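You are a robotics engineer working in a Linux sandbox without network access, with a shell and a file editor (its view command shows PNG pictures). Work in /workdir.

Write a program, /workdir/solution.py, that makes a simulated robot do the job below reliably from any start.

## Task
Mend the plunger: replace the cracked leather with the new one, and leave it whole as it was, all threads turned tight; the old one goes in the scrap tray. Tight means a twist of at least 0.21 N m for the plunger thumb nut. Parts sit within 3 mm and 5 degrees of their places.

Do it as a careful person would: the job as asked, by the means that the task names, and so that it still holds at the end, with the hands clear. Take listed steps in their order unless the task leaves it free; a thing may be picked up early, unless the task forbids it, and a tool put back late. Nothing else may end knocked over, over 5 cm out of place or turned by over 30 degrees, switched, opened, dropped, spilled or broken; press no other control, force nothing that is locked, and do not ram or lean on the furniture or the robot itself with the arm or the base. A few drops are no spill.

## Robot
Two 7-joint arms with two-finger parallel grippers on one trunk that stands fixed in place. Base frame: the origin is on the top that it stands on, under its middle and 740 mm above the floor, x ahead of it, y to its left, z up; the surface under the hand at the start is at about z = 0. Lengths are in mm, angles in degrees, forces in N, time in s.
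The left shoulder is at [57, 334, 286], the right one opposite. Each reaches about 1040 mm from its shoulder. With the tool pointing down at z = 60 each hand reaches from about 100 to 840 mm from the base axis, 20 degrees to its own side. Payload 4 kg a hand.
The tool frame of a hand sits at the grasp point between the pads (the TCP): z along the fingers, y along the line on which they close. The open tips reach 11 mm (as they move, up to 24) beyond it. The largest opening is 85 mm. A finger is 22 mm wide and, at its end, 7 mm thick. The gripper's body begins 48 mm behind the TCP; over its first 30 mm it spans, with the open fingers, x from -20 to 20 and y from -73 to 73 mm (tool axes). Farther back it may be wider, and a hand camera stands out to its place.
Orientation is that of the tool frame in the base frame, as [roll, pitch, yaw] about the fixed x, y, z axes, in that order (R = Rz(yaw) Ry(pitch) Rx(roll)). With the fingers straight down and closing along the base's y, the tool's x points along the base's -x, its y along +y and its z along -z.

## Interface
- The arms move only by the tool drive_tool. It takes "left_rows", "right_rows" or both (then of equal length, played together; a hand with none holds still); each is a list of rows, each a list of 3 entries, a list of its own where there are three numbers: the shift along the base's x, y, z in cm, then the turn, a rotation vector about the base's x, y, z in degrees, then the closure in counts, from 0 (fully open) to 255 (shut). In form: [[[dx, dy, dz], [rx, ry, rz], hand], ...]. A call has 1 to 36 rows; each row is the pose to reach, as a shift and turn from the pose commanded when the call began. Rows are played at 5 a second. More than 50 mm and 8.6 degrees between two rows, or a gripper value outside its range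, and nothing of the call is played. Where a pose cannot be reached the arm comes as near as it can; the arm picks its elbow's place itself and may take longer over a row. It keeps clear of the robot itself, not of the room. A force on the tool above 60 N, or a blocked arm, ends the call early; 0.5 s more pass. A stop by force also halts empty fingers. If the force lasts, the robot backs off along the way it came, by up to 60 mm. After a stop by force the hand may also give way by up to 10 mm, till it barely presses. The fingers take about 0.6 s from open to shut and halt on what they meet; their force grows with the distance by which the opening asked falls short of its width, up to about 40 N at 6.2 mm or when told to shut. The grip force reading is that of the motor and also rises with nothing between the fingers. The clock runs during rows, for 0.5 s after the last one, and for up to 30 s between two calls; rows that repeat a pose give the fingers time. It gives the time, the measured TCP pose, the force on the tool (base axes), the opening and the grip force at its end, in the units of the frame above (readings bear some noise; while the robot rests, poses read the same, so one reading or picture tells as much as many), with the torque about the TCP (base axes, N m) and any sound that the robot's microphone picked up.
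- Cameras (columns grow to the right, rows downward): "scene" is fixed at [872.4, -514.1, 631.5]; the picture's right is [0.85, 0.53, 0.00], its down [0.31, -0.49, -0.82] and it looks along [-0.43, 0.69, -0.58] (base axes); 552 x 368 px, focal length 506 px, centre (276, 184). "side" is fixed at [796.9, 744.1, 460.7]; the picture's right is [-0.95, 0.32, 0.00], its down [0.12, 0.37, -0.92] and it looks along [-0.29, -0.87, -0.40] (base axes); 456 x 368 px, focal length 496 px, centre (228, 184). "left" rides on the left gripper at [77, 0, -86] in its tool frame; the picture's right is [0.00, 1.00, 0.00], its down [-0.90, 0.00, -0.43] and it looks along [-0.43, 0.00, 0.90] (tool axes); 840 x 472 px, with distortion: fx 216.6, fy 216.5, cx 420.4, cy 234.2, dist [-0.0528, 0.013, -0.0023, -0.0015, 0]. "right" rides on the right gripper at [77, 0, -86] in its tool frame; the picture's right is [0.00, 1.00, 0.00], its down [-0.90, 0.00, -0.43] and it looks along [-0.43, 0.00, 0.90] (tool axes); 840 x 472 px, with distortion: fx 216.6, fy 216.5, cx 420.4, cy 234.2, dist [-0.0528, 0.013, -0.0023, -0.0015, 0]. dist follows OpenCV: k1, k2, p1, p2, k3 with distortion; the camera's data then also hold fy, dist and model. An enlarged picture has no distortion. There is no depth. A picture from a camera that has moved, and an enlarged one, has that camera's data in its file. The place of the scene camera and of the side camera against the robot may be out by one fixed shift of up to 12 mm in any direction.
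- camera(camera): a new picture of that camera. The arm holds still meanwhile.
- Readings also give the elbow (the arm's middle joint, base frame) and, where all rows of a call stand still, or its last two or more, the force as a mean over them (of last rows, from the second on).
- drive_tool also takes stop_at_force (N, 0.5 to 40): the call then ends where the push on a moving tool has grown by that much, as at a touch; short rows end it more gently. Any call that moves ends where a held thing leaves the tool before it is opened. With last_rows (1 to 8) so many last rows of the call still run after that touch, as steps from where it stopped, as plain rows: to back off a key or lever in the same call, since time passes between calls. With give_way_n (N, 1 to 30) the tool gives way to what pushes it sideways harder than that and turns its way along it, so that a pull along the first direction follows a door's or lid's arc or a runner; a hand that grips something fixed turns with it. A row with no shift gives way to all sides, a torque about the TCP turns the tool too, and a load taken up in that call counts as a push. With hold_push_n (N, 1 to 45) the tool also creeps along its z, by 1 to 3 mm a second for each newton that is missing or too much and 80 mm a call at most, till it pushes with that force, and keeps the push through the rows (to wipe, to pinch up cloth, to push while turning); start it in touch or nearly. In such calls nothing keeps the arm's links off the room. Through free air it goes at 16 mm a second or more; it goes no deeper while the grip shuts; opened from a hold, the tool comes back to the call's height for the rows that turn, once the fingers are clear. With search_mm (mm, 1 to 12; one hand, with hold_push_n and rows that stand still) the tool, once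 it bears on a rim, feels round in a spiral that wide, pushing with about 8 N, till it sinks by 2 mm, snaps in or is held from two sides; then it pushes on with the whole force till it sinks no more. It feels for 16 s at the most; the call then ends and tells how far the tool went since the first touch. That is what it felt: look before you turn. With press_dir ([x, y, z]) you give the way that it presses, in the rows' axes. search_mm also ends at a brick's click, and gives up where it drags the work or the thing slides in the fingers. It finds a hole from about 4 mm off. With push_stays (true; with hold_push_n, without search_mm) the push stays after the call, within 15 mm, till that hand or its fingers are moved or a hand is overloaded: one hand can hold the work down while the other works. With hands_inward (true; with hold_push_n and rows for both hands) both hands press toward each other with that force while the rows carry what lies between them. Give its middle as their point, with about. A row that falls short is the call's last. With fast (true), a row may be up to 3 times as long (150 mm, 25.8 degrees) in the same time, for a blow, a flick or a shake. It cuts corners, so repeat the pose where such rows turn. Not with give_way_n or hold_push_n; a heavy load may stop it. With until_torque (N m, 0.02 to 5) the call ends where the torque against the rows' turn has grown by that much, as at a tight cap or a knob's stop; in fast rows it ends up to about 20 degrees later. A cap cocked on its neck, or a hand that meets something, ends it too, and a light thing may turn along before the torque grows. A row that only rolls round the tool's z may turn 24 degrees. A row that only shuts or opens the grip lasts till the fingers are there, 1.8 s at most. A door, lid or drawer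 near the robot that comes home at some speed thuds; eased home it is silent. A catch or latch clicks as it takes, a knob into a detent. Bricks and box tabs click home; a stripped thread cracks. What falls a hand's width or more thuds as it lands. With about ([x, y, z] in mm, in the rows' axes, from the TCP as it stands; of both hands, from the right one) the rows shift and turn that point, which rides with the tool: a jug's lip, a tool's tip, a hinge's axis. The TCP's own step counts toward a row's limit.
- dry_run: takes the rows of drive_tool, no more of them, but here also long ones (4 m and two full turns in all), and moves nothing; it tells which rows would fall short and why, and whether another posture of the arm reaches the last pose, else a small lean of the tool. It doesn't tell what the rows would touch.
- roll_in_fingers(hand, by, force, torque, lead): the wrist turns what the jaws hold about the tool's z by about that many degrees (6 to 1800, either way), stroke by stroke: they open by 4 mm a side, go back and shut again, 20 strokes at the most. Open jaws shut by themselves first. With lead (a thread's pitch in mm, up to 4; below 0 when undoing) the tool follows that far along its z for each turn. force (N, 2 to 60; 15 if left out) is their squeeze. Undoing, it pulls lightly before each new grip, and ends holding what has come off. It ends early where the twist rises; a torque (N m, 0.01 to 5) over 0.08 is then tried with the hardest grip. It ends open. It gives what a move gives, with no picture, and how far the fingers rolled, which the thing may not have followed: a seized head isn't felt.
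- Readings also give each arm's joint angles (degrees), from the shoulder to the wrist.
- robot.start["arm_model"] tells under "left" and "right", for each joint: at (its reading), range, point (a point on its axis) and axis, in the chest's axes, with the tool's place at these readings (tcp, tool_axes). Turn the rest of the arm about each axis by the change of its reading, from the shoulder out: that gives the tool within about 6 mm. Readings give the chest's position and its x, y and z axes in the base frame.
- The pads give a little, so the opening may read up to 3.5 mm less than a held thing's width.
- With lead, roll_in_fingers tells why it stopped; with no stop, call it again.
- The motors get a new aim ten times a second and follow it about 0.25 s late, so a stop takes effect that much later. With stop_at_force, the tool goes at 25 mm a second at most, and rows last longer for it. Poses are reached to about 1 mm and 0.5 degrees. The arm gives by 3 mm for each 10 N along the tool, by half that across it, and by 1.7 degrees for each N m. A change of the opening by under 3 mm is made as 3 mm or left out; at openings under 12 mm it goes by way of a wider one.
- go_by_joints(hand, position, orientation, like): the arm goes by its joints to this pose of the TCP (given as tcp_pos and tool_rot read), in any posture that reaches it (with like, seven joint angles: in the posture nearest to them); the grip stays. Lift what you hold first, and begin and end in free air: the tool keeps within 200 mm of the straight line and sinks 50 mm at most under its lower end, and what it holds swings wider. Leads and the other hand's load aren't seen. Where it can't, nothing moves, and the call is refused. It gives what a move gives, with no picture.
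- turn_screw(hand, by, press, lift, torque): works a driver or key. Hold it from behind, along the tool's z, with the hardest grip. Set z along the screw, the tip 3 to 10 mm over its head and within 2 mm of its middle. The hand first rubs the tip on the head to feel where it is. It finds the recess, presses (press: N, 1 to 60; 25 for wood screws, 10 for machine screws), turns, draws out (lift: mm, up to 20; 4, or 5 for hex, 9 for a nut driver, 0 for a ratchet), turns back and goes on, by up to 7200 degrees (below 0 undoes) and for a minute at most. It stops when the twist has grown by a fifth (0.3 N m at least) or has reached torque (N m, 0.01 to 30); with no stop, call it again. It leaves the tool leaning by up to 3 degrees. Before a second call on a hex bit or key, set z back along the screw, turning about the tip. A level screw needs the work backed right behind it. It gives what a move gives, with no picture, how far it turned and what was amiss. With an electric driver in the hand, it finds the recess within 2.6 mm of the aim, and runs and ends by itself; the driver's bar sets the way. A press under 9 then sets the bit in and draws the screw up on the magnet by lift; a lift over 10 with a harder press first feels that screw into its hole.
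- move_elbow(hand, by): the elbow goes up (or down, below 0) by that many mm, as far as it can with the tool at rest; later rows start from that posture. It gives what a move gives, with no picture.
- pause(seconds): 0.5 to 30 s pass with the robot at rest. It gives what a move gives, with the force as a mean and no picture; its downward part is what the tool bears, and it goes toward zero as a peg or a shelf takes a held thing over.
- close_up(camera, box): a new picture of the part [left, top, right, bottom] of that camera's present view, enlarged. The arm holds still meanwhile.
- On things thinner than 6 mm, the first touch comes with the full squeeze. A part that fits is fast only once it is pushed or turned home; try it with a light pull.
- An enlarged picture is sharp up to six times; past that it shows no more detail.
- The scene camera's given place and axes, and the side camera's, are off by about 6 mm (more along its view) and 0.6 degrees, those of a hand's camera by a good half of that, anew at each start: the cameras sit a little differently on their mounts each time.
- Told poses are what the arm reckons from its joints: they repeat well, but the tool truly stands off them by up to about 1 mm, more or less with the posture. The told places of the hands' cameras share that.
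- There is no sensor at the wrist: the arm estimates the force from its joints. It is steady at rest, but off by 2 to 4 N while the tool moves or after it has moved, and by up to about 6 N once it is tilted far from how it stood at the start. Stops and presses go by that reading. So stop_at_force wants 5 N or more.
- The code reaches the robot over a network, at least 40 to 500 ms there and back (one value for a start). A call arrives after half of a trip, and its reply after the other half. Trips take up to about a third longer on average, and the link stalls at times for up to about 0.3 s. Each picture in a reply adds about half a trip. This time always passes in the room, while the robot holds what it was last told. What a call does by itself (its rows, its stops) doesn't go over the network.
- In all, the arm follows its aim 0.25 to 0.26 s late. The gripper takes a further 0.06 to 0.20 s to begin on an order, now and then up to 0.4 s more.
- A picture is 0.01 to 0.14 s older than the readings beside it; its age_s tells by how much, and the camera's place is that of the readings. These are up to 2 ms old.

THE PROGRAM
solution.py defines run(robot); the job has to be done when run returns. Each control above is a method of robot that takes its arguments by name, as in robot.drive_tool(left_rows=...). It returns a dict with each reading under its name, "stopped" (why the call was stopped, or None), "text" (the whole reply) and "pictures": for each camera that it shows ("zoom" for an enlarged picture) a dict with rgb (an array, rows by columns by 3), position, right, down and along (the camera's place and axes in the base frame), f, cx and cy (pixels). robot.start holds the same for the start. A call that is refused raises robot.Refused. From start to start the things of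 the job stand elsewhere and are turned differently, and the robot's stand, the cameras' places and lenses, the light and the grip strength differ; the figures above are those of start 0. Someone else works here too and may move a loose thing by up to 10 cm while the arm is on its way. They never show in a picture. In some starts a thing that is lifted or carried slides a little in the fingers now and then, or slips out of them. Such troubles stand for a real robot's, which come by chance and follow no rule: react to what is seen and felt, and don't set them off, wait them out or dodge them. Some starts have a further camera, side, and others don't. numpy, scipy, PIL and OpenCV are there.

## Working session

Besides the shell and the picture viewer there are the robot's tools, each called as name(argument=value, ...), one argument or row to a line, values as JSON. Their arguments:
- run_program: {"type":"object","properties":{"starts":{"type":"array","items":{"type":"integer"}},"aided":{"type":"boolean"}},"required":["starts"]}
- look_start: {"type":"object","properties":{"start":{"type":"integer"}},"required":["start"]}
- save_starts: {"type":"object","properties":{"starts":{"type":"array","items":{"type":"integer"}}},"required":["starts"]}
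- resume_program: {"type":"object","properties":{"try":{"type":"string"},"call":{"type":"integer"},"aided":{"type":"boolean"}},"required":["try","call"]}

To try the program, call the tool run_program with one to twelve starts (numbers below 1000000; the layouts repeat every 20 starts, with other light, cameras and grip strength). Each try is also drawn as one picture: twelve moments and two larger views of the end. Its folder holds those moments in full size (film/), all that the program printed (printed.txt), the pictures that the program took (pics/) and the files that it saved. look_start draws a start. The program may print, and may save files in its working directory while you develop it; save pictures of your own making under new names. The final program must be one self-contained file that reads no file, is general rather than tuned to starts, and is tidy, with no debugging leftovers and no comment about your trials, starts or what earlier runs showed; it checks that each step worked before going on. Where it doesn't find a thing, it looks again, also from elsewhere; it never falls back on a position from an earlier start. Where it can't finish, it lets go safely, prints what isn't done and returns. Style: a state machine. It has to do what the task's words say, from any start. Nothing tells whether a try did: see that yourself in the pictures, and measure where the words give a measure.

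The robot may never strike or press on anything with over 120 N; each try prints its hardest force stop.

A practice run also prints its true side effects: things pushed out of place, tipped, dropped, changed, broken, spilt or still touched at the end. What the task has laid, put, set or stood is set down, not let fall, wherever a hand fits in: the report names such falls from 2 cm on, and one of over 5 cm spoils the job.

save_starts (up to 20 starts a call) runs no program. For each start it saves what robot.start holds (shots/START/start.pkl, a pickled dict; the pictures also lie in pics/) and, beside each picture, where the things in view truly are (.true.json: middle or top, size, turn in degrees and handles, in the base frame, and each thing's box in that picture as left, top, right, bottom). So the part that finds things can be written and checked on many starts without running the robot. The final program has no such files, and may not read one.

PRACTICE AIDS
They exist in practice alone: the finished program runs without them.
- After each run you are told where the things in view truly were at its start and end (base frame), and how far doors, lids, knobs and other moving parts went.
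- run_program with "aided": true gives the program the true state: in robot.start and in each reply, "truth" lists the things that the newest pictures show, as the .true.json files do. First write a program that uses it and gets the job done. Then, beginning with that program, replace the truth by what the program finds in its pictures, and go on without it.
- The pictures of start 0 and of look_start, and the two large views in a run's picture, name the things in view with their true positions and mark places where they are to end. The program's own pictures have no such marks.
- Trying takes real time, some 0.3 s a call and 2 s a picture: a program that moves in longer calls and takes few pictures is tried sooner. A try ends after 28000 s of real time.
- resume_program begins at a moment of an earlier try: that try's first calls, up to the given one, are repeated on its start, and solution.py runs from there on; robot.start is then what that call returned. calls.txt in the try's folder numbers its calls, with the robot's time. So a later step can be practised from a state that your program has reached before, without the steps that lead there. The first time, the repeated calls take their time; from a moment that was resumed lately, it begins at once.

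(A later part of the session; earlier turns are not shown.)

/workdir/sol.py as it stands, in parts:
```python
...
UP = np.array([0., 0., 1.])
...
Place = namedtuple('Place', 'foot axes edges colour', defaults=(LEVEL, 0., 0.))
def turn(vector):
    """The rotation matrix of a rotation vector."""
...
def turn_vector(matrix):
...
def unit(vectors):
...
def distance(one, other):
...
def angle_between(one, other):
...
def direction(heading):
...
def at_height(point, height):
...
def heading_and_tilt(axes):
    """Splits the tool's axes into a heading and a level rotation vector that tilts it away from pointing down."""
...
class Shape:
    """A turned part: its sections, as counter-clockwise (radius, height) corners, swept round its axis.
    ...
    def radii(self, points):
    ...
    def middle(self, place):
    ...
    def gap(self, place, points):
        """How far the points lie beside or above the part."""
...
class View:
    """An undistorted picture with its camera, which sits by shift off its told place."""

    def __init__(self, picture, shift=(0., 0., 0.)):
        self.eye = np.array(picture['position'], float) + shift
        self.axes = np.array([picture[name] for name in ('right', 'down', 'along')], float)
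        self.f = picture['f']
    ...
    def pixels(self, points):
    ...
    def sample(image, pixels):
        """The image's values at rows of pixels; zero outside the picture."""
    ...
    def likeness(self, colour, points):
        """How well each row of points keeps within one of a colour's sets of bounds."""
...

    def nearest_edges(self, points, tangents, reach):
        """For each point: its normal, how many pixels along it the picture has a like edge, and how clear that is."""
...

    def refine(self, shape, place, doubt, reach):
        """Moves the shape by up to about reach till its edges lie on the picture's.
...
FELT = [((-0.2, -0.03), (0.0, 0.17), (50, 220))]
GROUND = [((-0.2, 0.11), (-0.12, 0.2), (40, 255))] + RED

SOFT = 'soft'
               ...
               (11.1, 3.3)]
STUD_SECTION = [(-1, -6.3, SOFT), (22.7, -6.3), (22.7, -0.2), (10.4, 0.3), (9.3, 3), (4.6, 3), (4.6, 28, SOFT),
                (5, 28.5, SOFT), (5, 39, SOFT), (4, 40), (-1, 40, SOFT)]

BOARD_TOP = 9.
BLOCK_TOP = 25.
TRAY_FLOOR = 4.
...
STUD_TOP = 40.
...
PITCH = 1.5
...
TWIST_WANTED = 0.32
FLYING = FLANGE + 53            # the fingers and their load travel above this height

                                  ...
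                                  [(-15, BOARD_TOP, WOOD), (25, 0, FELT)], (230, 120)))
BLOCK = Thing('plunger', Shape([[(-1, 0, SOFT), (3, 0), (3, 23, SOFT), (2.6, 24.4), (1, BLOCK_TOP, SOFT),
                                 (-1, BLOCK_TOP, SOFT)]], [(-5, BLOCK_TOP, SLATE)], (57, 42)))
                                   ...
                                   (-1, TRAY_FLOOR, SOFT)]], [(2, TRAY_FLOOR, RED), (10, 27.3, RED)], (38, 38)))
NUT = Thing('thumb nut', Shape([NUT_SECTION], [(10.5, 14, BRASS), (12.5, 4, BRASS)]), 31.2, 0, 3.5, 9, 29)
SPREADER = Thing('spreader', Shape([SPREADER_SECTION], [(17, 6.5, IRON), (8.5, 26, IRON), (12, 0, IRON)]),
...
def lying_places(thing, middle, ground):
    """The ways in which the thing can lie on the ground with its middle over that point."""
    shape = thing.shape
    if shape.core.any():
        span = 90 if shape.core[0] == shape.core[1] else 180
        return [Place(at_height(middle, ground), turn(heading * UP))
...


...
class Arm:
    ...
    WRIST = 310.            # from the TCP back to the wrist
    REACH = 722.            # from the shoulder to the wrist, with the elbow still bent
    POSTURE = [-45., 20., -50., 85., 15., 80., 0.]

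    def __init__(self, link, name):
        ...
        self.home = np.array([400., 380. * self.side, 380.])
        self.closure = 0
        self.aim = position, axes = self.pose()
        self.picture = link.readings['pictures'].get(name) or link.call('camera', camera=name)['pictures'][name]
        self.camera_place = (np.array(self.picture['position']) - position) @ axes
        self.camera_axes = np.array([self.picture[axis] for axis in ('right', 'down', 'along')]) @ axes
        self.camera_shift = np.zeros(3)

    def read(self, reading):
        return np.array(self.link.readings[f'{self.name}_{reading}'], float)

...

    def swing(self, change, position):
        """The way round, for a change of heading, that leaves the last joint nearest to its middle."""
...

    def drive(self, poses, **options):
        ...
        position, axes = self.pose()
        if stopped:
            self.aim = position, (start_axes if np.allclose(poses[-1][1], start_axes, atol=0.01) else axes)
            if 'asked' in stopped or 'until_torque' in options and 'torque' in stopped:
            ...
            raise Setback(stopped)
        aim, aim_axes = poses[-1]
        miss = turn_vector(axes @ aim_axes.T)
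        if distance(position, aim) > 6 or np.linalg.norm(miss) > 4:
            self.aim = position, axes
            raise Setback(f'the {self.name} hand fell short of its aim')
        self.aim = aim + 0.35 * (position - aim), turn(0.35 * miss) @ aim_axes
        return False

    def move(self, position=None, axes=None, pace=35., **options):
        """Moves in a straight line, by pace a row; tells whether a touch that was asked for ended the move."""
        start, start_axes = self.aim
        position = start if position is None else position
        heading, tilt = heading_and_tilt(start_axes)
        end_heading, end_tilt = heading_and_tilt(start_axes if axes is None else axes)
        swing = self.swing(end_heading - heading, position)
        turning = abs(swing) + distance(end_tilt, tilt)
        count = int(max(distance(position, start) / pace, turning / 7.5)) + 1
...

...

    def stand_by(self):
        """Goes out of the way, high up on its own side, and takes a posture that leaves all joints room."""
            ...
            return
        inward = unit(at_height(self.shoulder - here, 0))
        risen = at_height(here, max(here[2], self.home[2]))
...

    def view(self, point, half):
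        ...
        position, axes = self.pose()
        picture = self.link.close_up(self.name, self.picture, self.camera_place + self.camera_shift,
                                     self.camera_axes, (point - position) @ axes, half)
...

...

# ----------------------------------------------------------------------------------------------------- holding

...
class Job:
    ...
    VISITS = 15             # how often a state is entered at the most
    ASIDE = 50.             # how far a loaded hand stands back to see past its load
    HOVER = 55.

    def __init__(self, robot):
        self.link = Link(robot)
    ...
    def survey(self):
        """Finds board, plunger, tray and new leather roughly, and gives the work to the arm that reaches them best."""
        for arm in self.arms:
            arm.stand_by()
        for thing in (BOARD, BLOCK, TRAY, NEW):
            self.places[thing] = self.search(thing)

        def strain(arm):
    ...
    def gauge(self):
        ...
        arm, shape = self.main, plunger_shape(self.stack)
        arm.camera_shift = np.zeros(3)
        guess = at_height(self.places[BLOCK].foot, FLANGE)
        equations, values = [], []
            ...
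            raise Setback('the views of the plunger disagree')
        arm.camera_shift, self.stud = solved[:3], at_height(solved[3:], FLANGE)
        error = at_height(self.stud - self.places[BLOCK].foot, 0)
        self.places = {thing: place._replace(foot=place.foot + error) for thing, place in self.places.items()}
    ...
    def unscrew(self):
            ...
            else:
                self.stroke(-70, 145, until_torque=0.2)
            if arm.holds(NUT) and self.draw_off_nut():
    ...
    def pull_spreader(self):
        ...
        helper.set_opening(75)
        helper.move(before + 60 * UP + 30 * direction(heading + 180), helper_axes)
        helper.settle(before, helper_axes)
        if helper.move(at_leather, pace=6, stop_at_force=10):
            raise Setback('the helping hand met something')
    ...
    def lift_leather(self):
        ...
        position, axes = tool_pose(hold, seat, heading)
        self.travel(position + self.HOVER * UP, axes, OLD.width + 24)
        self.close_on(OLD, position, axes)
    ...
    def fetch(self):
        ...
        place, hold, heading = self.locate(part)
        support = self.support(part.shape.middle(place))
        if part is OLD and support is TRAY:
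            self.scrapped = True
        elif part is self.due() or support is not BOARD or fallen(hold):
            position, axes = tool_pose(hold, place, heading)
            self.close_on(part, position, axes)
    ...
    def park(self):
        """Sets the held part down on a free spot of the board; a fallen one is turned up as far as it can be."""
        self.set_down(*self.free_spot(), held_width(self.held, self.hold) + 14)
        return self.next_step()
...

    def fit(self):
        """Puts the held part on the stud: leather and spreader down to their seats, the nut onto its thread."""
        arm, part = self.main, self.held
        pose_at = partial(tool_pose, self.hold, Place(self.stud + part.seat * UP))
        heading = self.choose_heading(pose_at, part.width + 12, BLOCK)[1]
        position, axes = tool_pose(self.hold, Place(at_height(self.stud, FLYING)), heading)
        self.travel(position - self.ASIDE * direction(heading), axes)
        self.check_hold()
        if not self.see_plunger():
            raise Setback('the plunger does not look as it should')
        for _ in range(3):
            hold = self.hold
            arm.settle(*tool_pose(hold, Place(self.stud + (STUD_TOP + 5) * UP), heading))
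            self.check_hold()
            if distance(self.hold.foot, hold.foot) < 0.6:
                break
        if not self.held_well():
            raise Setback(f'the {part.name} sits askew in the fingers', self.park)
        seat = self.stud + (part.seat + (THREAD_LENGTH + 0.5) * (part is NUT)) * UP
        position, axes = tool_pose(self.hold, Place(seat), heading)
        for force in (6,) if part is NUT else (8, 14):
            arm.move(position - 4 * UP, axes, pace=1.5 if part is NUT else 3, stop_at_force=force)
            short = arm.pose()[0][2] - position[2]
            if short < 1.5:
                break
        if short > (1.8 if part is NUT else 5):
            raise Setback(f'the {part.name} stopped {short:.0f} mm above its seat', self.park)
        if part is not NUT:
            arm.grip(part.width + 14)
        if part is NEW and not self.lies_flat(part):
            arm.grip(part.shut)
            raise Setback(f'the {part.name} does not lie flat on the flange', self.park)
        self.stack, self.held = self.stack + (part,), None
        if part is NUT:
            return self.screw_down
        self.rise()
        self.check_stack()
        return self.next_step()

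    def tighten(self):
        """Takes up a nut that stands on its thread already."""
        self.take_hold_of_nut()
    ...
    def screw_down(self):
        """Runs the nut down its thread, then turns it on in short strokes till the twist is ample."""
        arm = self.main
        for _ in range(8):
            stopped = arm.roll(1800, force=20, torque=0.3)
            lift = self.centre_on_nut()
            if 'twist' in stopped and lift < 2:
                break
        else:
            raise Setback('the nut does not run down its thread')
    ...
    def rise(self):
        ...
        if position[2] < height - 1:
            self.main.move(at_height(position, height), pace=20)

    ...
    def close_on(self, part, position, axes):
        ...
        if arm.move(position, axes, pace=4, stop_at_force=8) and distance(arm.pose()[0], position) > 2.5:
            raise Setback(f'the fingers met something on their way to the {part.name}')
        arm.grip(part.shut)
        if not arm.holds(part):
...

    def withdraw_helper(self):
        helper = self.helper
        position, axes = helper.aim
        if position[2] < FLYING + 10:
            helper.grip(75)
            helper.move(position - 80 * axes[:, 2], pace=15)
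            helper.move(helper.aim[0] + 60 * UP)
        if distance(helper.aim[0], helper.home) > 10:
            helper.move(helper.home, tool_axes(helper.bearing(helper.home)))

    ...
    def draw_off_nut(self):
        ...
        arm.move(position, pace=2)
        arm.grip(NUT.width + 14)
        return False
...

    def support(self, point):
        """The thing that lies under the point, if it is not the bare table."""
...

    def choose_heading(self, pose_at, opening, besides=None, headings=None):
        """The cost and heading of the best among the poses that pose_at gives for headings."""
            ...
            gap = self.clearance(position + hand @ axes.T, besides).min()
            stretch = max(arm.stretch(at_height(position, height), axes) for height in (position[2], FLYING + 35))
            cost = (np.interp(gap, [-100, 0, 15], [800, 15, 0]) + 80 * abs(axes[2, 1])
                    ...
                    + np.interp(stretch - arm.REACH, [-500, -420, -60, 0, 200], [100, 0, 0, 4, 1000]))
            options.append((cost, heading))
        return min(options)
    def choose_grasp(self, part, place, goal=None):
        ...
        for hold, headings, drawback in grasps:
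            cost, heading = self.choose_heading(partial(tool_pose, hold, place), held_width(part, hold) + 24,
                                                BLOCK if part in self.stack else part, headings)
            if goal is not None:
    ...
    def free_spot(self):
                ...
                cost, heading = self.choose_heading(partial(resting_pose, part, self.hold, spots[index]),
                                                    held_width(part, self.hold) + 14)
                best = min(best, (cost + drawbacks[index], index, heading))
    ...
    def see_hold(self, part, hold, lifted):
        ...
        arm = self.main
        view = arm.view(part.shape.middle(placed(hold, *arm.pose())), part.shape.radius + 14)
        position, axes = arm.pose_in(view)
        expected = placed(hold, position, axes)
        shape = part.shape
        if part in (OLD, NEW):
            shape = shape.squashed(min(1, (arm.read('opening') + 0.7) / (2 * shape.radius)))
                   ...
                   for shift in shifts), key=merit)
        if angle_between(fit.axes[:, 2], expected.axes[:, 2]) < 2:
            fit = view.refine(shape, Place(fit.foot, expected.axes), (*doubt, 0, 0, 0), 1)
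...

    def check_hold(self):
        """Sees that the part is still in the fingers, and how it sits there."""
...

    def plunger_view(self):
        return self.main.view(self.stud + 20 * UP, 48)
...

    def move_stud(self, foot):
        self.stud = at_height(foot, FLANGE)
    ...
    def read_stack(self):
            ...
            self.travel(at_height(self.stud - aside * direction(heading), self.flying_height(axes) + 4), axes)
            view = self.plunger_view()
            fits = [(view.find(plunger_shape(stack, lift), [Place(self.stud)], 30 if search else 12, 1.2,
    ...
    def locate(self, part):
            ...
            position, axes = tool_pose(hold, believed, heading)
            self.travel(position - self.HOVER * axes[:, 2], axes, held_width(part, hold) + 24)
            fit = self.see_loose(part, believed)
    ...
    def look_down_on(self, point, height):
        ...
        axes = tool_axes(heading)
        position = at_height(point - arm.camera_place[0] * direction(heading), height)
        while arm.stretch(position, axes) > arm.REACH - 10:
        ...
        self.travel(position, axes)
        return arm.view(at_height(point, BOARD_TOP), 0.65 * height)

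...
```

View /workdir/tmp/v.png

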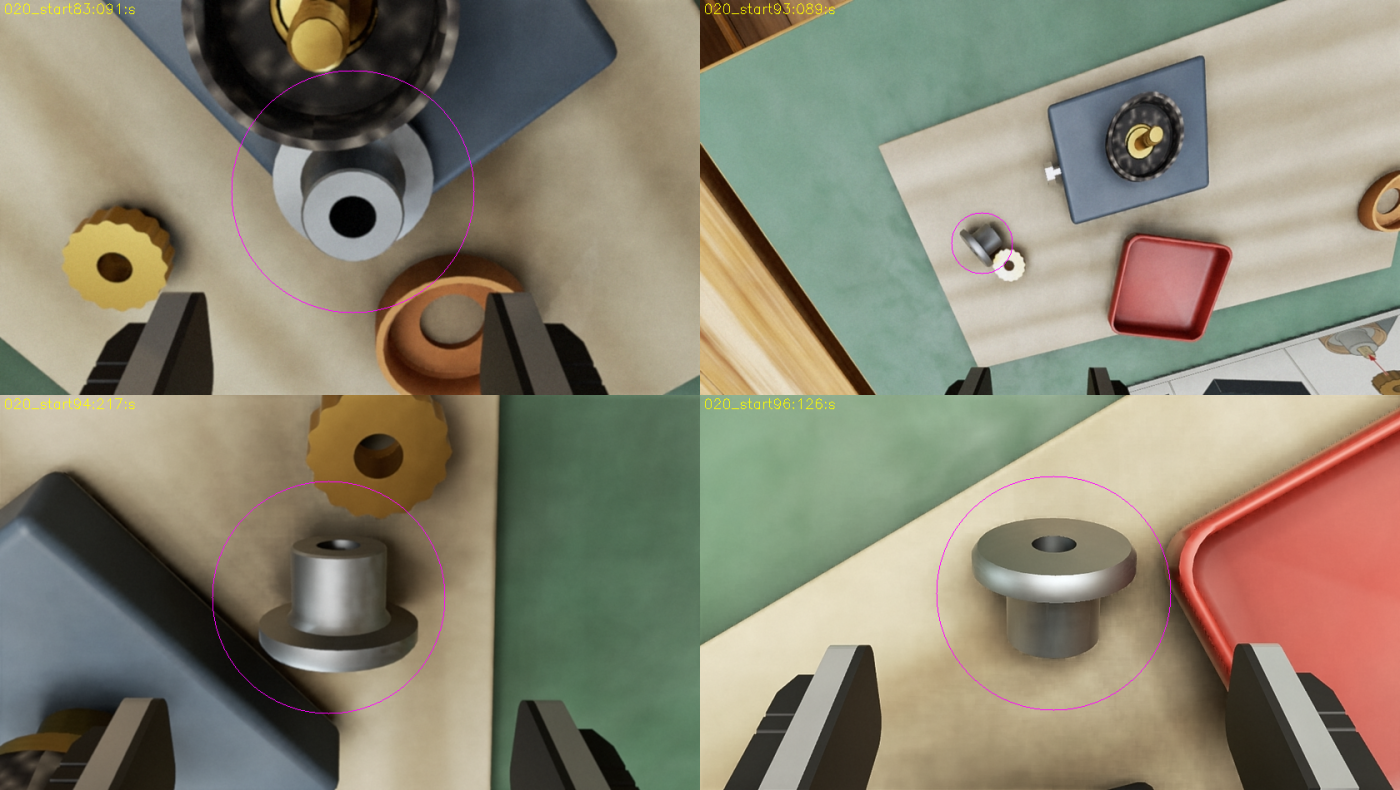

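```bash
cd /workdir; cp sol.py tmp/sol_020.py; cat > ed4.py <<'E'
s=open('sol.py').read()
def rep(a,b,n=1):
    global s
    assert s.count(a)==n,(s.count(a),a)
    s=s.replace(a,b)
def between(a,b,new):
    global s
    i=s.index(a); j=s.index(b,i); s=s[:i]+new+s[j:]

# ---- view
rep('''    """An undistorted picture with its camera, which sits by shift off its told place."""

    def __init__(self, picture, shift=(0., 0., 0.)):
        self.eye = np.array(picture['position'], float) + shift
''','''    """An undistorted picture with its camera, which sits at the eye if that is known better than it is told."""

    def __init__(self, picture, eye=None):
        self.eye = np.array(picture['position'] if eye is None else eye, float)
''')
rep('''    def nearest_edges(self''','''    def oddness(self, middles, radius, colour):
        """How much of a disc of that radius, at each of the middles, has the colour and is unlike all round it."""
        circle = np.array([direction(heading) for heading in range(0, 360, 30)]) @ self.axes
        inside = middles[:, None] + radius * np.vstack([0.25 * circle[1::3], 0.6 * circle[::2]])
        inner, outer = (self.sample(self.tint, self.pixels(points))
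                        for points in (inside, middles[:, None] + (1.25 * radius + 5) * circle))
        seen = np.all(inner[..., 2] > 0, 1) & (np.mean(outer[..., 2] > 0, 1) > 0.6)
        inner, outer = (np.dstack([tint[..., :2], np.log(tint[..., 2] + 10)]) for tint in (inner, outer))
        unlike = np.linalg.norm((inner[:, :, None] - outer[:, None]) / [0.03, 0.04, 0.3], axis=-1).min(2)
        return np.minimum(unlike / 3, 1).mean(1) * self.likeness(colour, inside) * seen

    def nearest_edges(self''')

# ---- things
rep('''GROUND = [((-0.2, 0.11), (-0.12, 0.2), (40, 255))] + RED
''','''PAPER = [((-0.04, 0.05), (-0.04, 0.08), (110, 255))]
''')
rep('''STUD_SECTION = [(-1, -6.3, SOFT), (22.7, -6.3), (22.7, -0.2), (10.4, 0.3), (9.3, 3), (4.6, 3), (4.6, 28, SOFT),
                (5, 28.5, SOFT), (5, 39, SOFT), (4, 40), (-1, 40, SOFT)]
''','''TIP_SECTION = [(4.6, 28, SOFT), (5, 28.5, SOFT), (5, 39, SOFT), (4, 40), (-1, 40, SOFT)]
STUD_SECTION = [(-1, -6.3, SOFT), (22.7, -6.3), (22.7, -0.2), (10.4, 0.3), (9.3, 3), (4.6, 3)] + TIP_SECTION
STUD_TIP = Shape([[(-1, 28, SOFT)] + TIP_SECTION])
''')
rep('BLOCK_TOP = 25.','BLOCK_TOP = 28.')
rep("(3, 23, SOFT), (2.6, 24.4), (1, BLOCK_TOP, SOFT)","(3, 26, SOFT), (2.6, 27.4), (1, BLOCK_TOP, SOFT)")
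rep('''FLYING = FLANGE + 53 ''','''LEAFLET_TOP = 265.
LEAFLET_SLOPE = 63.
FLYING = FLANGE + 53 ''')
rep('''NUT = Thing('thumb nut\'''','''LEAFLET = Thing('leaflet', Shape([[(-1, -1, SOFT), (0.1, -1, SOFT), (0.1, 0), (-1, 0, SOFT)]], [(-6, 0, PAPER)],
                                 (210, 148.5)))
NUT = Thing('thumb nut\'''')
rep('''    shape = thing.shape
    if shape.core.any():
        span''','''    shape = thing.shape
    if shape.core.any():
        span''')

# ---- arm
rep('''        self.closure = 0
''','''        self.closure = 0
        self.barred = []            # poses that it has failed to get to
        self.cramped = False
''')
rep('''        self.camera_shift = np.zeros(3)

    def read''','''
    def read''')
rep('''    def swing(self''','''    def wrist_bend(self, position, axes):
        """The angle between forearm and tool, with the elbow up."""
        line = position - self.WRIST * axes[:, 2] - self.shoulder
        length = np.linalg.norm(line)
        cosine = (length ** 2 + self.FOREARM ** 2 - self.UPPER_ARM ** 2) / (2 * length * self.FOREARM)
        forearm = turn(np.degrees(np.arccos(np.clip(cosine, -1, 1))) * unit(np.cross(UP, line))) @ unit(line)
        return angle_between(forearm, axes[:, 2])

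    def within_reach(self, position, axes, spare=0.):
        """The position, drawn in towards the shoulder as far as the arm needs."""
        while self.stretch(position, axes) > self.REACH - spare:
            position = position + 3 * unit(at_height(self.shoulder - position + self.WRIST * axes[:, 2], 0))
        return position

    def swing(self''')
rep('''    REACH = 722. ''','''    UPPER_ARM, FOREARM = 421., 314.
    REACH = 722. ''')
between('''        if stopped:
            self.aim = position, (start''','''    def move(self''','''        aim, aim_axes = poses[-1]
        miss = turn_vector(axes @ aim_axes.T)
        if not stopped and distance(position, aim) < 6 and np.linalg.norm(miss) < 4:
            self.aim = aim + 0.35 * (position - aim), turn(0.35 * miss) @ aim_axes
            return False
        self.aim = position, (start_axes if np.allclose(aim_axes, start_axes, atol=0.01) else axes)
        if not stopped and 'stop_at_force' in options:
            return True
        if stopped and ('asked' in stopped or 'until_torque' in options and 'torque' in stopped):
            return True
        if not stopped or 'left the tool' not in stopped:
            self.barred.append(poses[-1])
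            self.cramped = True
        raise Setback(stopped or f'the {self.name} hand fell short of its aim')

''')
between('''        inward = unit(at_height(self.shoulder - here, 0))''','''        try:
            angles''','''        self.cramped = False
        self.move(self.within_reach(at_height(here, max(here[2], self.home[2])), here_axes, 20), pace=45)
''')
between('''        picture = self.link.close_up(self.name, self.picture, self.camera_place + self.camera_shift''','''# ----------------------------------------------------------------------------------------------------- holding''',
'''        picture = self.link.close_up(self.name, self.picture, self.camera_place, self.camera_axes,
                                     (point - position) @ axes, half)
        return View(picture, position + axes @ self.camera_place)


''')

# ---- job
rep('''    ASIDE = 50.             # how far a loaded hand stands back to see past its load
    HOVER = 55.
''','''    ASIDE = 50.             # how far a loaded hand stands back to see past its load
    HOVER = 55.
    PLAY = 14.              # how much wider than a part the fingers open
''')
rep('''        """Finds board, plunger, tray and new leather roughly, and gives the work to the arm that reaches them best."""
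        for arm in self.arms:
            arm.stand_by()
        for thing in (BOARD, BLOCK, TRAY, NEW):
            self.places[thing] = self.search(thing)
''','''        """Finds the things on the table roughly, and gives the work to the arm that reaches them best."""
        for arm in self.arms:
            arm.stand_by()
        self.places = {}
        for thing in (BOARD, LEAFLET, BLOCK, TRAY, NEW):
            self.places[thing] = self.search(thing)
''')
rep('''        arm.camera_shift = np.zeros(3)
''','')
rep('''        arm.camera_shift, self.stud = solved[:3], at_height(solved[3:], FLANGE)
''','''        arm.camera_place, self.stud = arm.camera_place + solved[:3], at_height(solved[3:], FLANGE)
''')
rep('''        helper.move(before + 60 * UP + 30 * direction(heading + 180), helper_axes)
        helper.settle(before, helper_axes)
''','''        helper.move(at_height(before + 30 * direction(heading + 180), LEAFLET_TOP + 60), helper_axes)
        helper.move(before + 20 * UP)
        helper.settle(before, helper_axes)
''')
rep('''        if position[2] < FLYING + 10:
            helper.grip(75)
            helper.move(position - 80 * axes[:, 2], pace=15)
            helper.move(helper.aim[0] + 60 * UP)
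        if distance(helper.aim[0], helper.home) > 10:
''','''        if position[2] < FLYING + 10:
            helper.grip(75)
            helper.move(position - 80 * axes[:, 2], pace=15)
        if distance(helper.aim[0], helper.home) > 15:
            helper.move(at_height(helper.aim[0] - 20 * axes[:, 2], LEAFLET_TOP + 60))
''')
rep("self.travel(position + self.HOVER * UP, axes, OLD.width + 24)","self.travel(position + self.HOVER * UP, axes, OLD.width + self.PLAY + 4)")
rep("held_width(self.held, self.hold) + 14)","held_width(self.held, self.hold) + self.PLAY)")
between('''    def fit(self):''','''    def tighten(self):''','''    def fit(self):
        """Puts the held part on the stud: leather and spreader down to their seats, the nut up to its thread."""
        arm, part = self.main, self.held
        pose_at = partial(tool_pose, self.hold, Place(self.stud + part.seat * UP))
        headings = [arm.bearing(self.stud) + self.STROKE / 2] if part is NUT else None
        heading = self.choose_heading(pose_at, part.width + self.PLAY, BLOCK, headings)[1]
        self.aim_at_stud(heading)
        if not self.held_well():
            raise Setback(f'the {part.name} sits askew in the fingers', self.park)
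        seat = self.stud + (part.seat + (THREAD_LENGTH + 0.5) * (part is NUT)) * UP
        short = self.lower_over_stud(*tool_pose(self.hold, Place(seat), heading))
        if short > (2.5 if part is NUT else 5):
            raise Setback(f'the {part.name} stopped {short:.0f} mm above its seat', self.park)
        if part is NUT:
            return self.start_thread
        arm.grip(part.width + self.PLAY)
        if part is NEW and not self.lies_flat(part):
            arm.grip(part.shut)
            raise Setback(f'the {part.name} does not lie flat on the flange', self.park)
        self.stack, self.held = self.stack + (part,), None
        self.rise()
        self.check_stack()
        return self.next_step()

    def start_thread(self):
        """Turns the nut onto its thread, and lets go of it only if it then withstands a light pull."""
        arm = self.main
        foot, heading = placed(self.hold, *arm.aim).foot, heading_and_tilt(arm.aim[1])[0]
        arm.drive([tool_pose(self.hold, Place(foot - turned / 360 * PITCH * UP), heading - turned)
                   for turned in np.linspace(0, self.STROKE, 21)])
        if self.draw_off_nut():
            raise Setback('the nut has not taken its thread', self.fit)
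        self.stack, self.held = self.stack + (NUT,), None
        return self.screw_down

''')
rep('''    PLAY = 14. ''','''    STROKE = 145.           # how far the wrist turns the nut in one go
    PLAY = 14. ''')
rep("self.stroke(-70, 145, until_torque=0.2)","self.stroke(-self.STROKE / 2, self.STROKE, until_torque=0.2)")
rep('''        arm = self.main
        for _ in range(8):
            stopped = arm.roll(1800, force=20, torque=0.3)
            lift = self.centre_on_nut()
            if 'twist' in stopped and lift < 2:
                break
''','''        arm, stopped = self.main, ''
        for _ in range(9):
            if self.centre_on_nut() < 2 and 'twist' in stopped:
                break
            stopped = arm.roll(1800, force=20, torque=0.3)
''')
rep('''        self.rise()
        self.read_stack()
        return self.next_step()
''','''        self.rise()
        if arm.cramped:
            arm.stand_by()
        self.read_stack()
        return self.next_step()
''')
rep("self.main.move(at_height(position, height), pace=20)","self.main.move(self.main.within_reach(at_height(position, height), axes, -6), pace=20)")
rep('''            raise Setback(f'the fingers met something on their way to the {part.name}')
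        arm.grip(part.shut)''','''            arm.barred.append((position, axes))
            raise Setback(f'the fingers met something on their way to the {part.name}')
        arm.grip(part.shut)''')
rep('''    def withdraw_helper(self):''','''    def aim_at_stud(self, heading):
        """Sights the stud's tip just past the held part, so that both are seen alike, and brings the part over it."""
        arm = self.main
        position, axes = tool_pose(self.hold, Place(at_height(self.stud, FLYING)), heading)
        self.travel(position - (self.held.shape.radius + 8) * direction(heading), axes)
        fit = arm.view(self.stud + 34 * UP, 24).find(STUD_TIP, [Place(self.stud)], 3, 1, (2, 2, 0, 0, 0, 0), count=2)
        if fit.edges < 0.5:
            raise Setback('the stud is not where it was seen')
        self.move_stud(fit.foot)
        for _ in range(3):
            hold = self.hold
            arm.settle(*tool_pose(hold, Place(self.stud + (STUD_TOP + 6) * UP), heading))
            self.check_hold()
            if distance(self.hold.foot, hold.foot) < 0.6:
                break

    def lower_over_stud(self, position, axes):
        """Lowers the held part to the pose, feeling round for the way in if it lands on the stud's top; gives the
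        distance that is left."""
        arm, part = self.main, self.held
        arm.move(position - 4 * UP, axes, pace=1.5 if part is NUT else 3, stop_at_force=6 if part is NUT else 8)
        if placed(self.hold, *arm.pose()).foot[2] > FLANGE + STUD_TOP - (0.7 if part is NUT else 4):
            arm.feel_round()
        if part is not NUT and arm.pose()[0][2] > position[2] + 1.5:
            arm.move(at_height(arm.aim[0], position[2] - 4), pace=3, stop_at_force=14)
        return arm.pose()[0][2] - position[2]

    def withdraw_helper(self):''')
rep('''    def stand_by(self):''','''    def feel_round(self):
        """Presses down lightly and feels round till the load sinks."""
        rows = [[[0, 0, 0], [0, 0, 0], self.closure]] * 3
        self.link.call('drive_tool', **{f'{self.name}_rows': rows}, hold_push_n=8, search_mm=4, press_dir=[0, 0, -1])
        self.aim = self.pose()[0], self.aim[1]

    def stand_by(self):''')
rep("arm.grip(NUT.width + 14)","arm.grip(NUT.width + self.PLAY)")

# ---- planning
between('''    def support(self, point):''','''    def choose_heading(self''','''    def lies_over(self, thing, points):
        place = self.places[thing]
        return thing.shape.radii((points - place.foot) @ place.axes) < thing.shape.rim

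    def ground(self, points):
        """The height of what lies under the points."""
        levels = {TRAY: self.places[TRAY].foot[2] + TRAY_FLOOR, BLOCK: BOARD_TOP + BLOCK_TOP, BOARD: BOARD_TOP}
        return np.select([self.lies_over(thing, points) for thing in levels], list(levels.values()), 0.)

    def clearance(self, points, besides=None):
        """How far the points keep from the things on the table."""
        gaps = []
        for thing, place in self.places.items():
            local = (points - place.foot) @ place.axes
            if thing in (BOARD, besides):
                continue
            if thing is LEAFLET:
                behind = (place.foot - points) @ unit(at_height(place.axes[:, 2], 0)) - 126
                gaps.append(np.max([np.abs(local[..., 0]) - LEAFLET.shape.core[0], local[..., 2], behind,
                                    points[..., 2] - LEAFLET_TOP], 0) - 12)
            elif thing is TRAY:
                wall = np.abs(TRAY.shape.radii(local) - TRAY.shape.rim + 1.5) - 1.5
                gaps.append(np.maximum(wall, TRAY.shape.gap(place, points)))
            elif thing is BLOCK:
                set_screw = np.max(np.abs(local - 14 * UP) - [74, 8, 8], -1)
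                stack = np.maximum(np.hypot(local[..., 0], local[..., 1]) - NEW.shape.radius,
                                   np.abs(points[..., 2] - FLANGE - 17) - 26)
                gaps += [BLOCK.shape.gap(place, points), set_screw, stack]
            else:
                gaps.append(thing.shape.gap(place, points))
        return np.min(gaps, 0)

''')
between('''            stretch = max(arm.stretch(at_height(position, height)''','''            options.append((cost, heading))''',
'''            poses = [(at_height(position, height), axes) for height in (position[2], FLYING + 35)]
            stretch, bend = (max(measure(*pose) for pose in poses) for measure in (arm.stretch, arm.wrist_bend))
            failures = sum(distance(position[:2], barred[:2]) < 60 and np.allclose(axes, barred_axes, atol=0.2)
                           for barred, barred_axes in arm.barred)
            cost = (np.interp(gap, [-100, 0, 15], [1500, 15, 0]) + 80 * abs(axes[2, 1]) + 100 * failures
                    + np.interp(abs((heading - bearing + 180) % 360 - 180), [0, 110, 150, 180], [0, 3.3, 10, 50])
                    + 0.02 * abs(arm.swing(heading - present, position))
                    + np.interp(stretch - arm.REACH, [-500, -420, -60, 0, 200], [100, 0, 0, 4, 3000])
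                    + 15 * max(bend - 114, 0))
''')
rep("held_width(part, hold) + 24,\n                                                BLOCK if","held_width(part, hold) + self.PLAY,\n                                                BLOCK if")
rep("held_width(part, self.hold) + 14)","held_width(part, self.hold) + self.PLAY)")
rep("held_width(part, hold) + 24)","held_width(part, hold) + self.PLAY)")
rep('''        support = self.support(part.shape.middle(place))
        if part is OLD and support is TRAY:
            self.scrapped = True
        elif part is self.due() or support is not BOARD or fallen(hold):
''','''        middle = part.shape.middle(place)
        if part is OLD and self.lies_over(TRAY, middle):
            self.scrapped = True
        elif part is self.due() or self.ground(middle) != BOARD_TOP or fallen(hold):
''')

# ---- looking
between('''        view = arm.view(part.shape.middle(placed(hold, *arm.pose()))''','''        shape = part.shape
        if part in (OLD, NEW)''','''        position, axes = arm.pose()
        expected = placed(hold, position, axes)
        view = arm.view(part.shape.middle(expected), part.shape.radius + 14)
''')
between('''        if angle_between(fit.axes[:, 2], expected.axes[:, 2]) < 2:''','''    def check_hold(self''','''        tilt = turn_vector(fit.axes @ expected.axes.T) @ axes[:, 1]
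        tilted = turn(tilt * (abs(tilt) > 3) * axes[:, 1]) @ expected.axes
        foot = shape.middle(fit) - tilted[:, 2] * shape.height / 2
        fit = view.refine(shape, Place(foot, tilted), (*doubt, 0, 0, 0), 1.5)
        if fit.edges < 0.3:
            raise Setback(f'the {part.name} cannot be made out in the fingers')
        if lifted and abs(tilt) <= 3 and distance(fit.foot, expected.foot) < 1.5:
            return hold._replace(edges=fit.edges)
        return Place((fit.foot - position) @ axes, axes.T @ fit.axes, fit.edges)

''')
between('''    def plunger_view(self):''','''    def move_stud(self''','')
rep("view = self.plunger_view()","view = arm.view(self.stud + 20 * UP, 48)")
between('''        position = at_height(point - arm.camera_place[0] * direction(heading), height)''','''        return arm.view(at_height(point, BOARD_TOP)''',
'''        self.travel(arm.within_reach(at_height(point - arm.camera_place[0] * direction(heading), height), axes), axes)
''')
open('sol.py','w').write(s)
E
python3 ed4.py; sed -i 's/S.View(pic,d\[.shift.\])/S.View(pic,d.get("eye") if "eye" in d else np.array(pic["position"])+d["shift"])/' off.py; python3 -c "import sol"; grep -n "def overviews" sol.py
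```

```text
1363:    def overviews(self, near):
```

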